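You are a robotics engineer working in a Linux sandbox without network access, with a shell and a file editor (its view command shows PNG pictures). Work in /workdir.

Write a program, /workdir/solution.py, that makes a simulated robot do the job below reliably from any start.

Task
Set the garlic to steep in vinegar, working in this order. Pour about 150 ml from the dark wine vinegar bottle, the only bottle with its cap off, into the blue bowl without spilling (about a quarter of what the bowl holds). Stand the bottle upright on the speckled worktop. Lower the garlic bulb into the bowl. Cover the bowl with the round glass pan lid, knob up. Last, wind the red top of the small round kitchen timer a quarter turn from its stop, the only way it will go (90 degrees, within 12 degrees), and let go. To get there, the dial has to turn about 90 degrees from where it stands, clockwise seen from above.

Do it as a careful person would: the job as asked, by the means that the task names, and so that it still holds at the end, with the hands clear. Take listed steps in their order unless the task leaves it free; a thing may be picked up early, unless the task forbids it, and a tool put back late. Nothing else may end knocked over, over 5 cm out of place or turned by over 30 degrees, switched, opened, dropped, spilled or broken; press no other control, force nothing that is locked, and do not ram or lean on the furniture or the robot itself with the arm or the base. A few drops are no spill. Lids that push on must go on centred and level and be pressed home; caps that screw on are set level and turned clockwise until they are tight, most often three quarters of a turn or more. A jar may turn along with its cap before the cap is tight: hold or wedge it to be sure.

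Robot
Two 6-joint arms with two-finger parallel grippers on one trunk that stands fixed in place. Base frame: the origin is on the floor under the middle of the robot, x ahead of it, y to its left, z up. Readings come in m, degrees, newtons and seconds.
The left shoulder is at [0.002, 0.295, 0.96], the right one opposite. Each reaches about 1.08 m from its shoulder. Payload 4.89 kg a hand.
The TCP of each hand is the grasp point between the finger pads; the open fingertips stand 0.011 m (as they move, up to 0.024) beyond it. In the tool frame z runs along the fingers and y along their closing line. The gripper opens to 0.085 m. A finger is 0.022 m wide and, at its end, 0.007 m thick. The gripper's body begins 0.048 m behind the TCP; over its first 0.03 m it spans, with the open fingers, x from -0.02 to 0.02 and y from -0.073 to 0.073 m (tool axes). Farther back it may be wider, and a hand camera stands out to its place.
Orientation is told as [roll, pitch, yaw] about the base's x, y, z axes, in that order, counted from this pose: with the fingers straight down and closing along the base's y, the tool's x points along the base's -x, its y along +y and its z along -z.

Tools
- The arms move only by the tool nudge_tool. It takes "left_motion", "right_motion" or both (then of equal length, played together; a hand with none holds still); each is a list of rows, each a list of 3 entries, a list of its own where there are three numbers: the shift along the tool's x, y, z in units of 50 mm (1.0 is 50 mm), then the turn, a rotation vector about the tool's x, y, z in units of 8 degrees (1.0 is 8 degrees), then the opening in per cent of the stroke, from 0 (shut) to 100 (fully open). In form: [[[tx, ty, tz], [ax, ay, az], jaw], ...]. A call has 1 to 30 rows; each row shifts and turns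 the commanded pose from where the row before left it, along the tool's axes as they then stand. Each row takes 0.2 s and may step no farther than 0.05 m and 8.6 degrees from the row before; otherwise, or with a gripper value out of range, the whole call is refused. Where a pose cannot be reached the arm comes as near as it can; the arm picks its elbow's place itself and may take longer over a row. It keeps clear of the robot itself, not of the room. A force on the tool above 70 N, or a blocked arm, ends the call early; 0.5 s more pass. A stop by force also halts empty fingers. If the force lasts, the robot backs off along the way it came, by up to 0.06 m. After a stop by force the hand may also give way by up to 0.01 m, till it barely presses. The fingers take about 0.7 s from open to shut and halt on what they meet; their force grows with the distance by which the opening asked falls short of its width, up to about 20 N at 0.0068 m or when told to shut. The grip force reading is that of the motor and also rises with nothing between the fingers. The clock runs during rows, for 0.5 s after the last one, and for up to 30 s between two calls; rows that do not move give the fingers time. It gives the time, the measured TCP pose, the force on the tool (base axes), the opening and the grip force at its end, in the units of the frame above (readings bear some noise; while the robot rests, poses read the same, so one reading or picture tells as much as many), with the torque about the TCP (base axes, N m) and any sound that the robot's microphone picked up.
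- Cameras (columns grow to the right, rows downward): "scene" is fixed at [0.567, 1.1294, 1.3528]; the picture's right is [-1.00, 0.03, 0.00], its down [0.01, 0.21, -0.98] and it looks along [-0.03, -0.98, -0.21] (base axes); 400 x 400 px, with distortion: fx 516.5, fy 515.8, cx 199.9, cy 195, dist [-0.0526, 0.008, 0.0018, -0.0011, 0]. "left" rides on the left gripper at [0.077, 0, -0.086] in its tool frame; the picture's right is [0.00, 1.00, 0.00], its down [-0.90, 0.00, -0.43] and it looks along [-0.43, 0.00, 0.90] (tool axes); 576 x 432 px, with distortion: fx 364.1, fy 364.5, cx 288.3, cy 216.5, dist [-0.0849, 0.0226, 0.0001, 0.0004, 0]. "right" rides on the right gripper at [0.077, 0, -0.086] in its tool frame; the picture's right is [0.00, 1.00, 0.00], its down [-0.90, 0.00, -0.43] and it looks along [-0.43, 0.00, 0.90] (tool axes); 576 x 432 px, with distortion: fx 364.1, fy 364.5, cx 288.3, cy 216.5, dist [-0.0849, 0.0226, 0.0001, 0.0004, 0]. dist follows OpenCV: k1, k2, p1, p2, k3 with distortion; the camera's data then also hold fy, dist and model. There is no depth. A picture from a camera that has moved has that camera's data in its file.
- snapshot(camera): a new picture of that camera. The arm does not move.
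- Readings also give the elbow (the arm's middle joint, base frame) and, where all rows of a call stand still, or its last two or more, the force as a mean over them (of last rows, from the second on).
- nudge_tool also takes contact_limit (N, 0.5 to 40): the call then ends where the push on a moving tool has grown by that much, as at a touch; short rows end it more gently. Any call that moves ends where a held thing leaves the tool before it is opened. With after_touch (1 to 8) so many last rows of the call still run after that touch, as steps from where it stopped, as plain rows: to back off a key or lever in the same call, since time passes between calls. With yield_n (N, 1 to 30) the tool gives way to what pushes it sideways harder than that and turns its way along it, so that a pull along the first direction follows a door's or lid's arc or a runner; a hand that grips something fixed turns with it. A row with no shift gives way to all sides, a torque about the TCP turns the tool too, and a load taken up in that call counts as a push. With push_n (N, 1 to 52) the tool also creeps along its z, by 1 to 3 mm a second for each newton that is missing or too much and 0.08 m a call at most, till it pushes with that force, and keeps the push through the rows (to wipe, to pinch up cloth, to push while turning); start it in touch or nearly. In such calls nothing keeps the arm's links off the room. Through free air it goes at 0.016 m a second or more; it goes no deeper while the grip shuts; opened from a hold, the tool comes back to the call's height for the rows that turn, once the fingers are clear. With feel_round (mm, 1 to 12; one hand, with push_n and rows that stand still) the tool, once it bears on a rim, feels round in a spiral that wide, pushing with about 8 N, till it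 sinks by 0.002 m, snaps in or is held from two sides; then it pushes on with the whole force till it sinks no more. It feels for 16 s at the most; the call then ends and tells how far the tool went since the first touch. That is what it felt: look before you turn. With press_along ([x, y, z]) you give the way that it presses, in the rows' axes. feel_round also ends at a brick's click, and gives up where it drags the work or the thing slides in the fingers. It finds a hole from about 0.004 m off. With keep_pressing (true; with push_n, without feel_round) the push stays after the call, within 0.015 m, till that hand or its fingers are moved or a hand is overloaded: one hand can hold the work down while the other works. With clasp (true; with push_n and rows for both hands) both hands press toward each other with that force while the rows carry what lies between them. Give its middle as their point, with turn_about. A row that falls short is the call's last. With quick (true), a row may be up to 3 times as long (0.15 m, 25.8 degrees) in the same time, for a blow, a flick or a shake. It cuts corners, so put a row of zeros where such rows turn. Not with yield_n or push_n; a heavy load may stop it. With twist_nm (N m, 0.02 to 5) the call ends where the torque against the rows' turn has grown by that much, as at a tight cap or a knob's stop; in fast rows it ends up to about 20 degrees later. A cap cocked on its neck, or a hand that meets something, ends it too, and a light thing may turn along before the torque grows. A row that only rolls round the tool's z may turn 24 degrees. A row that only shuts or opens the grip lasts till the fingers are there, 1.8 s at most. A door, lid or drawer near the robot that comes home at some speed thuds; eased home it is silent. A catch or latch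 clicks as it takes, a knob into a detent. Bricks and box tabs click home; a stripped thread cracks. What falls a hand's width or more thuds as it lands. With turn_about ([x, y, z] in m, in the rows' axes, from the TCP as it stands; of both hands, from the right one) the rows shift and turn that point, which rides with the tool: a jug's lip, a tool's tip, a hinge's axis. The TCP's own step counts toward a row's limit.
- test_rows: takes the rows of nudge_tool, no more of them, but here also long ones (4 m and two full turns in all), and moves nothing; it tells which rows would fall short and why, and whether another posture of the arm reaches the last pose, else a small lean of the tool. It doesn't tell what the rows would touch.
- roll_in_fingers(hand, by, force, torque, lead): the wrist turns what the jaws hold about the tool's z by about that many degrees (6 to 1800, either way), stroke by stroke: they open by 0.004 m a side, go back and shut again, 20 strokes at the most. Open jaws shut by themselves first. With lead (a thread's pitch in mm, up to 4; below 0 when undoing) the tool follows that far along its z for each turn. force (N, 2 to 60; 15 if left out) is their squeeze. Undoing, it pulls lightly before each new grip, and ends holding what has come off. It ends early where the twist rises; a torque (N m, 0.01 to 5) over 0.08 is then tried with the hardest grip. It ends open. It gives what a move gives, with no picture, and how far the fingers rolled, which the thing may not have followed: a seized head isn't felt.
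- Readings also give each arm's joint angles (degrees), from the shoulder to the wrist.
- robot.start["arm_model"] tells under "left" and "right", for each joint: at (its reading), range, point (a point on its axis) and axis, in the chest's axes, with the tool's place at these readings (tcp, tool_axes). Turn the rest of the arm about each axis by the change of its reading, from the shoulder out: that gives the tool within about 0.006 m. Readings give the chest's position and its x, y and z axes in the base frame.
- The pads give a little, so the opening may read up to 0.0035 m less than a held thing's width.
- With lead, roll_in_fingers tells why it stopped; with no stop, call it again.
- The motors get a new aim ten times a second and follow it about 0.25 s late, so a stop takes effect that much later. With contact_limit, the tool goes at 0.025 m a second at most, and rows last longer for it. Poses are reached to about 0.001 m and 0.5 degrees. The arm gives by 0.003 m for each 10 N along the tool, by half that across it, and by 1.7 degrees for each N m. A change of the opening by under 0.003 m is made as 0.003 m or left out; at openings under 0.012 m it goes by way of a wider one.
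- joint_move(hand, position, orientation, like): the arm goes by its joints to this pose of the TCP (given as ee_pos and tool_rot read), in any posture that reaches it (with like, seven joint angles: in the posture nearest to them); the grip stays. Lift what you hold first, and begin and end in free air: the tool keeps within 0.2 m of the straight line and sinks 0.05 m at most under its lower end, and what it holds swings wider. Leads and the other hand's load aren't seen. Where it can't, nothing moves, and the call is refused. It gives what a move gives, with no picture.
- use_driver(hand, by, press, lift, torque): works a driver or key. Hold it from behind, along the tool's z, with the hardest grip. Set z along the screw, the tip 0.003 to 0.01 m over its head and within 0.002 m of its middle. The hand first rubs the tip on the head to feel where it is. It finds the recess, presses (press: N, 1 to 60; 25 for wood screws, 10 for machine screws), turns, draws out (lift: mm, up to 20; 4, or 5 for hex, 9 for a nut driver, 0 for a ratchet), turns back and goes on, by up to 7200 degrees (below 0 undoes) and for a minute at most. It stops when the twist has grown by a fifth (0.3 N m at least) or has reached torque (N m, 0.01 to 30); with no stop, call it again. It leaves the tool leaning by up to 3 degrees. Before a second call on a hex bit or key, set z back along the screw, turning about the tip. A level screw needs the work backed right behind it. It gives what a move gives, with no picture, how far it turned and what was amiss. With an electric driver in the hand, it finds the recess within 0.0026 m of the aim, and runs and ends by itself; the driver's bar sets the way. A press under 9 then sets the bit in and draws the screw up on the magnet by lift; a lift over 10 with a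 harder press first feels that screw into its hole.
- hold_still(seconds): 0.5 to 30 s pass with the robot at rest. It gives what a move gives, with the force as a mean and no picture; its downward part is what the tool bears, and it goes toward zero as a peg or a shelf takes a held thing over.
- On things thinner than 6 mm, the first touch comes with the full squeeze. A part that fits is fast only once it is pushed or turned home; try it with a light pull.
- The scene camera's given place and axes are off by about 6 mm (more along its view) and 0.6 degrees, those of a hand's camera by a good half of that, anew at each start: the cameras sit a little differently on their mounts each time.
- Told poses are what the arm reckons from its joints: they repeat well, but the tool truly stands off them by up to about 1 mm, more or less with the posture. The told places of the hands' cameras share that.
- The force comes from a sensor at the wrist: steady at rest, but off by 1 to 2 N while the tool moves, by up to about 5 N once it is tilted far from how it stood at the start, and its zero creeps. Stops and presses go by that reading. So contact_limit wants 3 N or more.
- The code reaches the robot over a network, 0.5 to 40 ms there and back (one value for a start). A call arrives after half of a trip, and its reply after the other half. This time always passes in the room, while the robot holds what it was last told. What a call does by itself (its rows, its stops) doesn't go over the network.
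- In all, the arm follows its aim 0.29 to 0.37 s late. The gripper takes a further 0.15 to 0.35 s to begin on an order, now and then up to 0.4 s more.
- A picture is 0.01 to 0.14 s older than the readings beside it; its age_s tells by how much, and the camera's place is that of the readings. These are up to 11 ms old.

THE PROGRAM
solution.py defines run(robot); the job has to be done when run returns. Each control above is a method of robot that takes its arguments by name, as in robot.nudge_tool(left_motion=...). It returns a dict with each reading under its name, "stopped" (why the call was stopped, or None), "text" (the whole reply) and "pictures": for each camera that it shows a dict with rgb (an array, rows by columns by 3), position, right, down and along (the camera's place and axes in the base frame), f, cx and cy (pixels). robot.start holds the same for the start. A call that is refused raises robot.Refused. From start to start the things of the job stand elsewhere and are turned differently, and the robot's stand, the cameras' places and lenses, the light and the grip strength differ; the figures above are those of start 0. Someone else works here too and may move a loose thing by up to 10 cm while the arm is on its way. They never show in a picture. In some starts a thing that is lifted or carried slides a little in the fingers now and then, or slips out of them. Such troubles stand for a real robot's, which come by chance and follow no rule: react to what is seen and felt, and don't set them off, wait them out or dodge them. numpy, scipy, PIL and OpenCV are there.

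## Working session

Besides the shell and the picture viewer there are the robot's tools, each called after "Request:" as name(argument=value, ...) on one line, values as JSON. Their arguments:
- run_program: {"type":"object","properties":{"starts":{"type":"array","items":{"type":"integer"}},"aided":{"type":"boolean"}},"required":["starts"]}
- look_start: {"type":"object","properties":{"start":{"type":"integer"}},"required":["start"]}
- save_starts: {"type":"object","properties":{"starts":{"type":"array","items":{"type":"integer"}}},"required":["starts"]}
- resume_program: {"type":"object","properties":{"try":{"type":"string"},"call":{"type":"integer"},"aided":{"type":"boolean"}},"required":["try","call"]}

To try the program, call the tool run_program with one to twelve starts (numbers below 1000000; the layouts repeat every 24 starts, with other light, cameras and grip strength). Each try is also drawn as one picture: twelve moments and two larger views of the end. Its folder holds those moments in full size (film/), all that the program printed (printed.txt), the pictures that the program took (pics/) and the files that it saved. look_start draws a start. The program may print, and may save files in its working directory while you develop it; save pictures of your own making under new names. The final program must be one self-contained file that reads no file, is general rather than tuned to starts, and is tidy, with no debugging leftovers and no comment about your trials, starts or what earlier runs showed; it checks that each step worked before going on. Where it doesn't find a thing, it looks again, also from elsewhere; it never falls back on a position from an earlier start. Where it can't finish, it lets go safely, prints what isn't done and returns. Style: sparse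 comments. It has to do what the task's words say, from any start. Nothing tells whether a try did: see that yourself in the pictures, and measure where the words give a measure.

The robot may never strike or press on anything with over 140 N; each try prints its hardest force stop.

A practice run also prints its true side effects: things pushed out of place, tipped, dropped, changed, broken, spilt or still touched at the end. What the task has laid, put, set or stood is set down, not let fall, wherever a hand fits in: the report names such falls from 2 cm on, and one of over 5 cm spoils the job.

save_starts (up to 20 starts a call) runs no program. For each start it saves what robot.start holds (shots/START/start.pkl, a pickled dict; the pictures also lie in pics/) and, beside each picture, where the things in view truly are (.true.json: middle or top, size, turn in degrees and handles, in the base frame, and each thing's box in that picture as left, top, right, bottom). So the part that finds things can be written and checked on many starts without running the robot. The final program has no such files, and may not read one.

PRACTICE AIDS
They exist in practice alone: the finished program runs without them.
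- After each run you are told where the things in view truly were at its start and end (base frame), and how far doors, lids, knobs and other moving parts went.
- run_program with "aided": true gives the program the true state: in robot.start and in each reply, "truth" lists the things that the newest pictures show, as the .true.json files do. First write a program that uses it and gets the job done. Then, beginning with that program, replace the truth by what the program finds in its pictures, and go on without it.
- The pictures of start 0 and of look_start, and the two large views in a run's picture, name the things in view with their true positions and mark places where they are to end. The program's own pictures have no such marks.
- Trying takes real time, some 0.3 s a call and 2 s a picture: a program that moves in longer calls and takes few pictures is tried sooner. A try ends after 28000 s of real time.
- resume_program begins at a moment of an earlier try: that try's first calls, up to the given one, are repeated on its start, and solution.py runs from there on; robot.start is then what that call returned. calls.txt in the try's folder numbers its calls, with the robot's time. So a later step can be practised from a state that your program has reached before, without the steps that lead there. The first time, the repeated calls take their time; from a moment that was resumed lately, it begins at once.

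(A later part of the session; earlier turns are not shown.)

Request:
run_program(starts=[2,0,4,7,14,17,19,20], aided=true)

```text
start 2: the program ran to its end; ended at 303 s after 211 calls; force stops 0; side effects: none; picture: runs/011_start2/film.png
truly, at the start (base frame, m): wine vinegar bottle middle [0.804, 0.11, 1.071], turned -159.0 degrees; cereal bowl middle [0.541, -0.128, 0.979], turned 13.0 degrees; corner worktop top [0.68, -0.24, 0.945], turned -90.0 degrees; garlic bulb middle [0.704, 0.075, 0.973], turned 65.0 degrees; saucepan lid middle [0.564, 0.069, 0.974], turned 91.0 degrees; dial middle [0.481, -0.457, 0.993], turned to 0.0 degrees (shut 0.0, open 355.0); mixer lid middle [0.72, -0.37, 1.26], turned -90.0 degrees; mixer jug middle [0.667, -0.37, 1.129], turned -90.0 degrees; mixer dial middle [0.529, -0.43, 0.989], turned to 0.0 degrees (shut 0.0, open 90.0); jug mixer middle [0.694, -0.37, 1.101], turned -90.0 degrees; kitchen timer middle [0.481, -0.457, 0.962], turned -172.0 degrees; bicarbonate lid middle [0.728, -0.05, 1.061], turned -162.0 degrees; soy sauce bottle cap middle [0.835, -0.185, 1.112], turned -161.0 degrees; wine vinegar bottle cap middle [0.72, -0.18, 0.954], turned -90.0 degrees; jug mixer plug middle [0.47, -0.628, 1.1], turned 180.0 degrees; olive oil bottle cap middle [0.846, -0.095, 1.218], turned -98.0 degrees
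truly, at the end (base frame, m): wine vinegar bottle middle [0.783, 0.107, 1.071], turned -159.0 degrees; cereal bowl middle [0.541, -0.128, 0.979], turned 13.0 degrees; corner worktop top [0.68, -0.24, 0.945], turned -90.0 degrees; garlic bulb middle [0.54, -0.129, 0.981], turned 35.0 degrees; saucepan lid middle [0.539, -0.128, 1.042], turned 61.0 degrees; dial middle [0.481, -0.456, 0.993], turned to 88.9 degrees (shut 0.0, open 355.0); jug mixer plug middle [0.47, -0.628, 1.1], turned 180.0 degrees; mixer lid middle [0.72, -0.37, 1.26], turned -90.0 degrees; mixer jug middle [0.667, -0.37, 1.129], turned -90.0 degrees; mixer dial middle [0.529, -0.43, 0.989], turned to 0.0 degrees (shut 0.0, open 90.0); kitchen timer middle [0.481, -0.456, 0.962], turned -173.0 degrees; jug mixer cord middle [0.523, -0.584, 0.972]; jug mixer middle [0.694, -0.37, 1.101], turned -90.0 degrees; back large ring knob middle [0.39, 0.195, 0.872], turned to 0.0 degrees (shut 0.0, open 150.0)
truly, parts that move: dial turns from 0 (shut) to 355 (open) degrees: 0 at the start, 0 to 89.6 on the way, 88.9 at the end; mixer dial turns from 0 (shut) to 90 (open) degrees: 0 at the start, 0 to 0 on the way, 0 at the end; back small ring knob turns from 0 (shut) to 150 (open) degrees: 0 at the start, 0 to 0 on the way, 0 at the end; back large ring knob turns from 0 (shut) to 150 (open) degrees: 0 at the start, 0 to 0 on the way, 0 at the end; front small ring knob turns from 0 (shut) to 150 (open) degrees: 0 at the start, 0 to 0 on the way, 0 at the end; top corner unit drawer slides from 0 (shut) to 475 (open) mm: 0 at the start, 0 to 0 on the way, 0 at the end; second corner unit drawer slides from 0 (shut) to 475 (open) mm: 0 at the start, 0 to 0 on the way, 0 at the end
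Done: about 157 ml poured, timer wound by 92 degrees
cpu 54 calls 211 rss 568

start 0: the program ran to its end; ended at 288 s after 201 calls; force stops 0; side effects: none; picture: runs/011_start0/film.png
truly, at the start (base frame, m): wine vinegar bottle middle [0.784, 0.111, 1.071], turned -2.0 degrees; cereal bowl middle [0.56, -0.14, 0.979], turned -90.0 degrees; corner worktop top [0.68, -0.24, 0.945], turned -90.0 degrees; garlic bulb middle [0.69, 0.128, 0.973], turned -85.0 degrees; saucepan lid middle [0.5, 0.04, 0.974], turned -90.0 degrees; dial middle [0.422, -0.262, 0.993], turned to 0.0 degrees (shut 0.0, open 355.0); kitchen timer middle [0.422, -0.262, 0.962], turned -165.0 degrees; back large ring knob middle [0.39, 0.195, 0.872], turned to 0.0 degrees (shut 0.0, open 150.0); mixer lid middle [0.72, -0.37, 1.26], turned -90.0 degrees; mixer jug middle [0.668, -0.37, 1.129], turned -90.0 degrees; back small ring knob middle [0.39, 0.31, 0.872], turned to 0.0 degrees (shut 0.0, open 150.0)
truly, at the end (base frame, m): wine vinegar bottle middle [0.762, 0.07, 1.071], turned 8.0 degrees; cereal bowl middle [0.56, -0.14, 0.979], turned -90.0 degrees; corner worktop top [0.68, -0.24, 0.945], turned -90.0 degrees; garlic bulb middle [0.558, -0.141, 0.981], turned -115.0 degrees; saucepan lid middle [0.559, -0.142, 1.042], turned -71.0 degrees; dial middle [0.422, -0.263, 0.993], turned to 88.0 degrees (shut 0.0, open 355.0); jug mixer plug middle [0.47, -0.628, 1.1], turned -180.0 degrees; mixer lid middle [0.72, -0.37, 1.26], turned -90.0 degrees; mixer jug middle [0.668, -0.37, 1.129], turned -90.0 degrees; mixer dial middle [0.529, -0.43, 0.989], turned to 0.0 degrees (shut 0.0, open 90.0); kitchen timer middle [0.422, -0.263, 0.962],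 turned -168.0 degrees; jug mixer cord middle [0.523, -0.584, 0.972]; jug mixer middle [0.694, -0.37, 1.101], turned -90.0 degrees; cider vinegar bottle cap middle [0.876, 0.115, 1.166], turned -99.0 degrees
truly, parts that move: dial turns from 0 (shut) to 355 (open) degrees: 0 at the start, 0 to 88.7 on the way, 88 at the end; back large ring knob turns from 0 (shut) to 150 (open) degrees: 0 at the start, 0 to 0 on the way, 0 at the end; back small ring knob turns from 0 (shut) to 150 (open) degrees: 0 at the start, 0 to 0 on the way, 0 at the end; front small ring knob turns from 0 (shut) to 150 (open) degrees: 0 at the start, 0 to 0 on the way, 0 at the end; mixer dial turns from 0 (shut) to 90 (open) degrees: 0 at the start, 0 to 0 on the way, 0 at the end; top corner unit drawer slides from 0 (shut) to 475 (open) mm: 0 at the start, 0 to 0 on the way, 0 at the end; oven temperature dial turns from 0 (shut) to 260 (open) degrees: 0 at the start, 0 to 0 on the way, 0 at the end
Done: about 154 ml poured, timer wound by 92 degrees
cpu 59 calls 201 rss 571

start 4: the program ran to its end; ended at 276 s after 188 calls; force stops 0; side effects: none; picture: runs/011_start4/film.png
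truly, at the start (base frame, m): wine vinegar bottle middle [0.804, 0.11, 1.071], turned -159.0 degrees; cereal bowl middle [0.56, -0.14, 0.979], turned -90.0 degrees; corner worktop top [0.68, -0.24, 0.945], turned -90.0 degrees; garlic bulb middle [0.709, 0.118, 0.973], turned 5.0 degrees; saucepan lid middle [0.545, 0.063, 0.974], turned 69.0 degrees; dial middle [0.451, -0.305, 0.993], turned to 0.0 degrees (shut 0.0, open 355.0); kitchen timer middle [0.451, -0.305, 0.962], turned -49.0 degrees; mixer lid middle [0.72, -0.37, 1.26], turned -90.0 degrees; mixer jug middle [0.667, -0.37, 1.129], turned -90.0 degrees; mixer dial middle [0.529, -0.43, 0.989], turned to 0.0 degrees (shut 0.0, open 90.0); front large ring knob middle [0.39, 0.54, 0.872], turned to 0.0 degrees (shut 0.0, open 150.0); jug mixer plug middle [0.47, -0.628, 1.1], turned 180.0 degrees; front small ring knob middle [0.39, 0.425, 0.872], turned to 0.0 degrees (shut 0.0, open 150.0); jug mixer middle [0.694, -0.37, 1.101], turned -90.0 degrees; bicarbonate lid middle [0.728, -0.05, 1.061], turned -162.0 degrees; wine vinegar bottle cap middle [0.72, -0.18, 0.954], turned -90.0 degrees
truly, at the end (base frame, m): wine vinegar bottle middle [0.737, 0.036, 1.071], turned -169.0 degrees; cereal bowl middle [0.56, -0.14, 0.979], turned -90.0 degrees; corner worktop top [0.68, -0.24, 0.945], turned -90.0 degrees; garlic bulb middle [0.559, -0.14, 0.981], turned 5.0 degrees; saucepan lid middle [0.56, -0.141, 1.042], turned 19.0 degrees; dial middle [0.451, -0.305, 0.993], turned to 90.4 degrees (shut 0.0, open 355.0); jug mixer plug middle [0.47, -0.628, 1.1], turned 180.0 degrees; mixer lid middle [0.72, -0.37, 1.26], turned -90.0 degrees; mixer jug middle [0.667, -0.37, 1.129], turned -90.0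 degrees; mixer dial middle [0.529, -0.43, 0.989], turned to 0.0 degrees (shut 0.0, open 90.0); kitchen timer middle [0.451, -0.305, 0.962], turned -50.0 degrees; jug mixer cord middle [0.523, -0.584, 0.972]; jug mixer middle [0.694, -0.37, 1.101], turned -90.0 degrees
truly, parts that move: dial turns from 0 (shut) to 355 (open) degrees: 0 at the start, 0 to 91.2 on the way, 90.4 at the end; mixer dial turns from 0 (shut) to 90 (open) degrees: 0 at the start, 0 to 0 on the way, 0 at the end; front large ring knob turns from 0 (shut) to 150 (open) degrees: 0 at the start, 0 to 0 on the way, 0 at the end; front small ring knob turns from 0 (shut) to 150 (open) degrees: 0 at the start, 0 to 0 on the way, 0 at the end; back small ring knob turns from 0 (shut) to 150 (open) degrees: 0 at the start, 0 to 0 on the way, 0 at the end; back large ring knob turns from 0 (shut) to 150 (open) degrees: 0 at the start, 0 to 0 on the way, 0 at the end; top corner unit drawer slides from 0 (shut) to 475 (open) mm: 0 at the start, 0 to 0 on the way, 0 at the end; oven temperature dial turns from 0 (shut) to 260 (open) degrees: 0 at the start, 0 to 0 on the way, 0 at the end
Done: about 144 ml poured, timer wound by 92 degrees
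cpu 52 calls 188 rss 589

start 7: the program ran to its end; ended at 282 s after 197 calls; force stops 0; side effects: none; picture: runs/011_start7/film.png
truly, at the start (base frame, m): wine vinegar bottle middle [0.804, 0.11, 1.071], turned -159.0 degrees; cereal bowl middle [0.516, -0.149, 0.979], turned -96.0 degrees; garlic bulb middle [0.659, 0.062, 0.973], turned -10.0 degrees; saucepan lid middle [0.5, 0.04, 0.974], turned -90.0 degrees; dial middle [0.439, -0.333, 0.993], turned to 0.0 degrees (shut 0.0, open 355.0); mixer lid middle [0.72, -0.37, 1.26], turned -90.0 degrees; mixer jug middle [0.667, -0.37, 1.129], turned -90.0 degrees; kitchen timer middle [0.439, -0.333, 0.962], turned 54.0 degrees; mixer dial middle [0.529, -0.43, 0.989], turned to 0.0 degrees (shut 0.0, open 90.0); jug mixer middle [0.694, -0.37, 1.101], turned -90.0 degrees; bicarbonate lid middle [0.728, -0.05, 1.061], turned -162.0 degrees; jug mixer plug middle [0.47, -0.628, 1.1], turned 180.0 degrees; soy sauce bottle cap middle [0.835, -0.185, 1.112], turned -161.0 degrees; wine vinegar bottle cap middle [0.72, -0.18, 0.954], turned -90.0 degrees; olive oil bottle cap middle [0.846, -0.095, 1.218], turned -98.0 degrees; bicarbonate tub middle [0.728, -0.05, 1.004], turned -162.0 degrees
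truly, at the end (base frame, m): wine vinegar bottle middle [0.784, 0.106, 1.071], turned -159.0 degrees; cereal bowl middle [0.516, -0.149, 0.979], turned -96.0 degrees; corner worktop top [0.68, -0.24, 0.945], turned -90.0 degrees; garlic bulb middle [0.515, -0.15, 0.981], turned -30.0 degrees; saucepan lid middle [0.515, -0.149, 1.042], turned -140.0 degrees; dial middle [0.439, -0.333, 0.993], turned to 90.4 degrees (shut 0.0, open 355.0); jug mixer plug middle [0.47, -0.628, 1.1], turned 180.0 degrees; mixer lid middle [0.72, -0.37, 1.26], turned -90.0 degrees; mixer jug middle [0.667, -0.37, 1.129], turned -90.0 degrees; mixer dial middle [0.529, -0.43, 0.989], turned to 0.0 degrees (shut 0.0, open 90.0); kitchen timer middle [0.439, -0.333, 0.962], turned 53.0 degrees; jug mixer cord middle [0.523, -0.584, 0.972]; jug mixer middle [0.694, -0.37, 1.101], turned -90.0 degrees; back small ring knob middle [0.39, 0.31, 0.872], turned to 0.0 degrees (shut 0.0, open 150.0); back large ring knob middle [0.39, 0.195, 0.872], turned to 0.0 degrees (shut 0.0, open 150.0); front small ring knob middle [0.39, 0.425, 0.872], turned to 0.0 degrees (shut 0.0, open 150.0)
truly, parts that move: dial turns from 0 (shut) to 355 (open) degrees: 0 at the start, 0 to 91.1 on the way, 90.4 at the end; mixer dial turns from 0 (shut) to 90 (open) degrees: 0 at the start, 0 to 0 on the way, 0 at the end; back small ring knob turns from 0 (shut) to 150 (open) degrees: 0 at the start, 0 to 0 on the way, 0 at the end; back large ring knob turns from 0 (shut) to 150 (open) degrees: 0 at the start, 0 to 0 on the way, 0 at the end; front small ring knob turns from 0 (shut) to 150 (open) degrees: 0 at the start, 0 to 0 on the way, 0 at the end; top corner unit drawer slides from 0 (shut) to 475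 (open) mm: 0 at the start, 0 to 0 on the way, 0 at the end; oven temperature dial turns from 0 (shut) to 260 (open) degrees: 0 at the start, 0 to 0 on the way, 0 at the end; second corner unit drawer slides from 0 (shut) to 475 (open) mm: 0 at the start, 0 to 0 on the way, 0 at the end
Done: about 154 ml poured, timer wound by 92 degrees
cpu 52 calls 197 rss 565

start 14: the program ran to its end; ended at 287 s after 189 calls; force stops 0; side effects: none; picture: runs/011_start14/film.png
truly, at the start (base frame, m): wine vinegar bottle middle [0.804, 0.06, 1.071], turned -159.0 degrees; cereal bowl middle [0.56, -0.19, 0.979], turned -90.0 degrees; corner worktop top [0.68, -0.29, 0.945], turned -90.0 degrees; garlic bulb middle [0.698, 0.047, 0.973], turned -156.0 degrees; saucepan lid middle [0.49, -0.004, 0.974], turned -175.0 degrees; dial middle [0.426, -0.331, 0.993], turned to 0.0 degrees (shut 0.0, open 355.0); kitchen timer middle [0.426, -0.331, 0.962], turned -27.0 degrees; mixer lid middle [0.72, -0.42, 1.26], turned -90.0 degrees; mixer jug middle [0.667, -0.42, 1.129], turned -90.0 degrees; mixer dial middle [0.529, -0.48, 0.989], turned to 0.0 degrees (shut 0.0, open 90.0); bicarbonate lid middle [0.728, -0.1, 1.061], turned -162.0 degrees; jug mixer middle [0.694, -0.42, 1.101], turned -90.0 degrees
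truly, at the end (base frame, m): wine vinegar bottle middle [0.664, -0.037, 1.071], turned -159.0 degrees; cereal bowl middle [0.56, -0.19, 0.979], turned -90.0 degrees; corner worktop top [0.68, -0.29, 0.945], turned -90.0 degrees; garlic bulb middle [0.559, -0.191, 0.981], turned -114.0 degrees; saucepan lid middle [0.559, -0.191, 1.042], turned 134.0 degrees; dial middle [0.426, -0.331, 0.993], turned to 90.4 degrees (shut 0.0, open 355.0); mixer lid middle [0.72, -0.42, 1.26], turned -90.0 degrees; mixer jug middle [0.667, -0.42, 1.129], turned -90.0 degrees; jug mixer plug middle [0.47, -0.678, 1.1], turned 180.0 degrees; kitchen timer middle [0.426, -0.331, 0.962], turned -28.0 degrees; mixer dial middle [0.529, -0.48, 0.989], turned to 0.0 degrees (shut 0.0, open 90.0); jug mixer cord middle [0.523, -0.634, 0.972]; jug mixer middle [0.694, -0.42, 1.101], turned -90.0 degrees
truly, parts that move: dial turns from 0 (shut) to 355 (open) degrees: 0 at the start, 0 to 91.1 on the way, 90.4 at the end; mixer dial turns from 0 (shut) to 90 (open) degrees: 0 at the start, 0 to 0 on the way, 0 at the end; back large ring knob turns from 0 (shut) to 150 (open) degrees: 0 at the start, 0 to 0 on the way, 0 at the end; back small ring knob turns from 0 (shut) to 150 (open) degrees: 0 at the start, 0 to 0 on the way, 0 at the end; top corner unit drawer slides from 0 (shut) to 475 (open) mm: 0 at the start, 0 to 0 on the way, 0 at the end; oven temperature dial turns from 0 (shut) to 260 (open) degrees: 0 at the start, 0 to 0 on the way, 0 at the end
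Done: about 153 ml poured, timer wound by 92 degrees
cpu 59 calls 189 rss 565

start 17: the program ran to its end; ended at 279 s after 193 calls; force stops 0; side effects: none; picture: runs/011_start17/film.png
truly, at the start (base frame, m): wine vinegar bottle middle [0.804, 0.11, 1.071], turned -159.0 degrees; cereal bowl middle [0.56, -0.14, 0.979], turned -90.0 degrees; corner worktop top [0.68, -0.24, 0.945], turned -90.0 degrees; garlic bulb middle [0.65, 0.082, 0.973], turned -58.0 degrees; saucepan lid middle [0.5, 0.068, 0.974], turned 87.0 degrees; dial middle [0.427, -0.239, 0.993], turned to 0.0 degrees (shut 0.0, open 355.0); front large ring knob middle [0.39, 0.54, 0.872], turned to 0.0 degrees (shut 0.0, open 150.0); kitchen timer middle [0.427, -0.239, 0.962], turned -20.0 degrees; front small ring knob middle [0.39, 0.425, 0.872], turned to 0.0 degrees (shut 0.0, open 150.0); mixer lid middle [0.72, -0.37, 1.26], turned -90.0 degrees; mixer jug middle [0.668, -0.37, 1.129], turned -90.0 degrees; back small ring knob middle [0.39, 0.31, 0.872], turned to 0.0 degrees (shut 0.0, open 150.0)
truly, at the end (base frame, m): wine vinegar bottle middle [0.782, 0.108, 1.071], turned -161.0 degrees; cereal bowl middle [0.56, -0.14, 0.979], turned -90.0 degrees; corner worktop top [0.68, -0.24, 0.945], turned -90.0 degrees; garlic bulb middle [0.558, -0.141, 0.981], turned -78.0 degrees; saucepan lid middle [0.558, -0.142, 1.042], turned 94.0 degrees; dial middle [0.427, -0.239, 0.993], turned to 91.0 degrees (shut 0.0, open 355.0); jug mixer plug middle [0.47, -0.628, 1.1], turned -180.0 degrees; mixer lid middle [0.72, -0.37, 1.26], turned -90.0 degrees; mixer jug middle [0.668, -0.37, 1.129], turned -90.0 degrees; mixer dial middle [0.529, -0.43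, 0.989], turned to 0.0 degrees (shut 0.0, open 90.0); kitchen timer middle [0.427, -0.239, 0.962], turned -21.0 degrees; jug mixer cord middle [0.523, -0.584, 0.972]; jug mixer middle [0.694, -0.37, 1.101], turned -90.0 degrees; back small ring knob middle [0.39, 0.31, 0.872], turned to 0.0 degrees (shut 0.0, open 150.0); back large ring knob middle [0.39, 0.195, 0.872], turned to 0.0 degrees (shut 0.0, open 150.0); cider vinegar bottle cap middle [0.876, 0.115, 1.166], turned -99.0 degrees
truly, parts that move: dial turns from 0 (shut) to 355 (open) degrees: 0 at the start, 0 to 91.7 on the way, 91 at the end; front large ring knob turns from 0 (shut) to 150 (open) degrees: 0 at the start, 0 to 0 on the way, 0 at the end; front small ring knob turns from 0 (shut) to 150 (open) degrees: 0 at the start, 0 to 0 on the way, 0 at the end; back small ring knob turns from 0 (shut) to 150 (open) degrees: 0 at the start, 0 to 0 on the way, 0 at the end; back large ring knob turns from 0 (shut) to 150 (open) degrees: 0 at the start, 0 to 0 on the way, 0 at the end; mixer dial turns from 0 (shut) to 90 (open) degrees: 0 at the start, 0 to 0 on the way, 0 at the end; top corner unit drawer slides from 0 (shut) to 475 (open) mm: 0 at the start, 0 to 0 on the way, 0 at the end; oven temperature dial turns from 0 (shut) to 260 (open) degrees: 0 at the start, 0 to 0 on the way, 0 at the end
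Done: about 151 ml poured, timer wound by 92 degrees
cpu 51 calls 193 rss 589

start 19: the program ran to its end; ended at 278 s after 195 calls; force stops 0; side effects: none; picture: runs/011_start19/film.png
truly, at the start (base frame, m): wine vinegar bottle middle [0.782, 0.066, 1.071], turned -7.0 degrees; cereal bowl middle [0.56, -0.19, 0.979], turned -90.0 degrees; corner worktop top [0.68, -0.29, 0.945], turned -90.0 degrees; garlic bulb middle [0.67, 0.033, 0.973], turned 134.0 degrees; saucepan lid middle [0.5, -0.01, 0.974], turned -90.0 degrees; dial middle [0.43, -0.282, 0.993], turned to 0.0 degrees (shut 0.0, open 355.0); mixer lid middle [0.72, -0.42, 1.26], turned -90.0 degrees; kitchen timer middle [0.43, -0.282, 0.962], turned 110.0 degrees; mixer jug middle [0.668, -0.42, 1.129], turned -90.0 degrees; mixer dial middle [0.529, -0.48, 0.989], turned to 0.0 degrees (shut 0.0, open 90.0); front large ring knob middle [0.39, 0.49, 0.872], turned to 0.0 degrees (shut 0.0, open 150.0); jug mixer plug middle [0.47, -0.678, 1.1], turned -180.0 degrees
truly, at the end (base frame, m): wine vinegar bottle middle [0.759, 0.061, 1.071], turned -7.0 degrees; cereal bowl middle [0.56, -0.19, 0.979], turned -90.0 degrees; corner worktop top [0.68, -0.29, 0.945], turned -90.0 degrees; garlic bulb middle [0.559, -0.191, 0.981], turned 113.0 degrees; saucepan lid middle [0.559, -0.191, 1.042], turned -121.0 degrees; dial middle [0.43, -0.282, 0.993], turned to 90.1 degrees (shut 0.0, open 355.0); mixer lid middle [0.72, -0.42, 1.26], turned -90.0 degrees; mixer jug middle [0.668, -0.42, 1.129], turned -90.0 degrees; jug mixer plug middle [0.47, -0.678, 1.1], turned -180.0 degrees; mixer dial middle [0.529, -0.48, 0.989], turned to 0.0 degrees (shut 0.0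, open 90.0); kitchen timer middle [0.43, -0.282, 0.962], turned 109.0 degrees; jug mixer cord middle [0.523, -0.634, 0.972]; jug mixer middle [0.694, -0.42, 1.101], turned -90.0 degrees; back small ring knob middle [0.39, 0.26, 0.872], turned to 0.0 degrees (shut 0.0, open 150.0); front small ring knob middle [0.39, 0.375, 0.872], turned to 0.0 degrees (shut 0.0, open 150.0); back large ring knob middle [0.39, 0.145, 0.872], turned to 0.0 degrees (shut 0.0, open 150.0)
truly, parts that move: dial turns from 0 (shut) to 355 (open) degrees: 0 at the start, 0 to 90.8 on the way, 90.1 at the end; mixer dial turns from 0 (shut) to 90 (open) degrees: 0 at the start, 0 to 0 on the way, 0 at the end; front large ring knob turns from 0 (shut) to 150 (open) degrees: 0 at the start, 0 to 0 on the way, 0 at the end; back small ring knob turns from 0 (shut) to 150 (open) degrees: 0 at the start, 0 to 0 on the way, 0 at the end; front small ring knob turns from 0 (shut) to 150 (open) degrees: 0 at the start, 0 to 0 on the way, 0 at the end; back large ring knob turns from 0 (shut) to 150 (open) degrees: 0 at the start, 0 to 0 on the way, 0 at the end; top corner unit drawer slides from 0 (shut) to 475 (open) mm: 0 at the start, 0 to 0 on the way, 0 at the end; oven temperature dial turns from 0 (shut) to 260 (open) degrees: 0 at the start, 0 to 0 on the way, 0 at the end
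Done: about 159 ml poured, timer wound by 92 degrees
cpu 59 calls 195 rss 573

start 20: the program ran to its end; ended at 292 s after 200 calls; force stops 0; side effects: none; picture: runs/011_start20/film.png
truly, at the start (base frame, m): wine vinegar bottle middle [0.804, 0.11, 1.071], turned -159.0 degrees; cereal bowl middle [0.514, -0.13, 0.979], turned -3.0 degrees; corner worktop top [0.68, -0.24, 0.945], turned -90.0 degrees; garlic bulb middle [0.64, 0.099, 0.973], turned 47.0 degrees; saucepan lid middle [0.469, 0.058, 0.974], turned 91.0 degrees; dial middle [0.421, -0.284, 0.993], turned to 0.0 degrees (shut 0.0, open 355.0); mixer lid middle [0.72, -0.37, 1.26], turned -90.0 degrees; kitchen timer middle [0.421, -0.284, 0.962], turned -100.0 degrees; mixer jug middle [0.668, -0.37, 1.129], turned -90.0 degrees; mixer dial middle [0.529, -0.43, 0.989], turned to 0.0 degrees (shut 0.0, open 90.0); front large ring knob middle [0.39, 0.54, 0.872], turned to 0.0 degrees (shut 0.0, open 150.0); front small ring knob middle [0.39, 0.425, 0.872], turned to 0.0 degrees (shut 0.0, open 150.0); jug mixer plug middle [0.47, -0.628, 1.1], turned -180.0 degrees; jug mixer middle [0.694, -0.37, 1.101], turned -90.0 degrees; bicarbonate lid middle [0.728, -0.05, 1.061], turned -162.0 degrees
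truly, at the end (base frame, m): wine vinegar bottle middle [0.784, 0.108, 1.071], turned -158.0 degrees; cereal bowl middle [0.514, -0.13, 0.979], turned -4.0 degrees; corner worktop top [0.68, -0.24, 0.945], turned -90.0 degrees; garlic bulb middle [0.514, -0.13, 0.981], turned 27.0 degrees; saucepan lid middle [0.515, -0.13, 1.042], turned 71.0 degrees; dial middle [0.421, -0.284, 0.993], turned to 89.9 degrees (shut 0.0, open 355.0); jug mixer plug middle [0.47, -0.628, 1.1], turned -180.0 degrees; mixer lid middle [0.72, -0.37, 1.26], turned -90.0 degrees; mixer jug middle [0.668, -0.37, 1.129], turned -90.0 degrees; mixer dial middle [0.529, -0.43, 0.989], turned to 0.0 degrees (shut 0.0, open 90.0); kitchen timer middle [0.421, -0.284, 0.962], turned -102.0 degrees; jug mixer cord middle [0.523, -0.584, 0.972]; jug mixer middle [0.694, -0.37, 1.101], turned -90.0 degrees
truly, parts that move: dial turns from 0 (shut) to 355 (open) degrees: 0 at the start, 0 to 90.6 on the way, 89.9 at the end; mixer dial turns from 0 (shut) to 90 (open) degrees: 0 at the start, 0 to 0 on the way, 0 at the end; front large ring knob turns from 0 (shut) to 150 (open) degrees: 0 at the start, 0 to 0 on the way, 0 at the end; front small ring knob turns from 0 (shut) to 150 (open) degrees: 0 at the start, 0 to 0 on the way, 0 at the end; back small ring knob turns from 0 (shut) to 150 (open) degrees: 0 at the start, 0 to 0 on the way, 0 at the end; back large ring knob turns from 0 (shut) to 150 (open) degrees: 0 at the start, 0 to 0 on the way, 0 at the end; top corner unit drawer slides from 0 (shut) to 475 (open) mm: 0 at the start, 0 to 0 on the way, 0 at the end; oven temperature dial turns from 0 (shut) to 260 (open) degrees: 0 at the start, 0 to 0 on the way, 0 at the end
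Done: about 148 ml poured, timer wound by 92 degrees
cpu 58 calls 200 rss 567
```

```bash
cd /workdir; ls; ls dev runs; wc -l dev/p*.py
```

```text
dev
pics
runs
shots
solution.py
start0
dev:
base.py
build.py
c1.py
c10.py
c11.py
c12.py
c13.py
c14.py
c15.py
c16.py
c17.py
c18.py
c19.py
c2.py
c20.py
c21.py
c22.py
c23.py
c3.py
c4.py
c5.py
c6.py
c7.py
c8.py
c9.py
hook.py
k1.py
k2.py
lay.py
m.png
m2.png
mont.py
nook.py
p0_head.py
p1_view.py
p2_find.py
p3_room.py
p4_arm.py
p5_plan.py
p6_job.py
prof.py
s.sh
summ.py
summ2.py
t.py
vis.py

runs:
003_start2
004_start2
005_start2
006_start1
007_start10
007_start12
007_start15
007_start18
007_start3
007_start5
008_start1
008_start10
008_start3
008_start5
009_start13
009_start15
009_start16
009_start21
009_start5
009_start6
010_start11
010_start12
010_start13
010_start18
010_start2
010_start6
010_start8
010_start9
011_start0
011_start14
011_start17
011_start19
011_start2
011_start20
011_start4
011_start7
   89 dev/p0_head.py
  153 dev/p1_view.py
  189 dev/p2_find.py
   70 dev/p3_room.py
  154 dev/p4_arm.py
  234 dev/p5_plan.py
  416 dev/p6_job.py
   25 dev/prof.py
 1330 total
```

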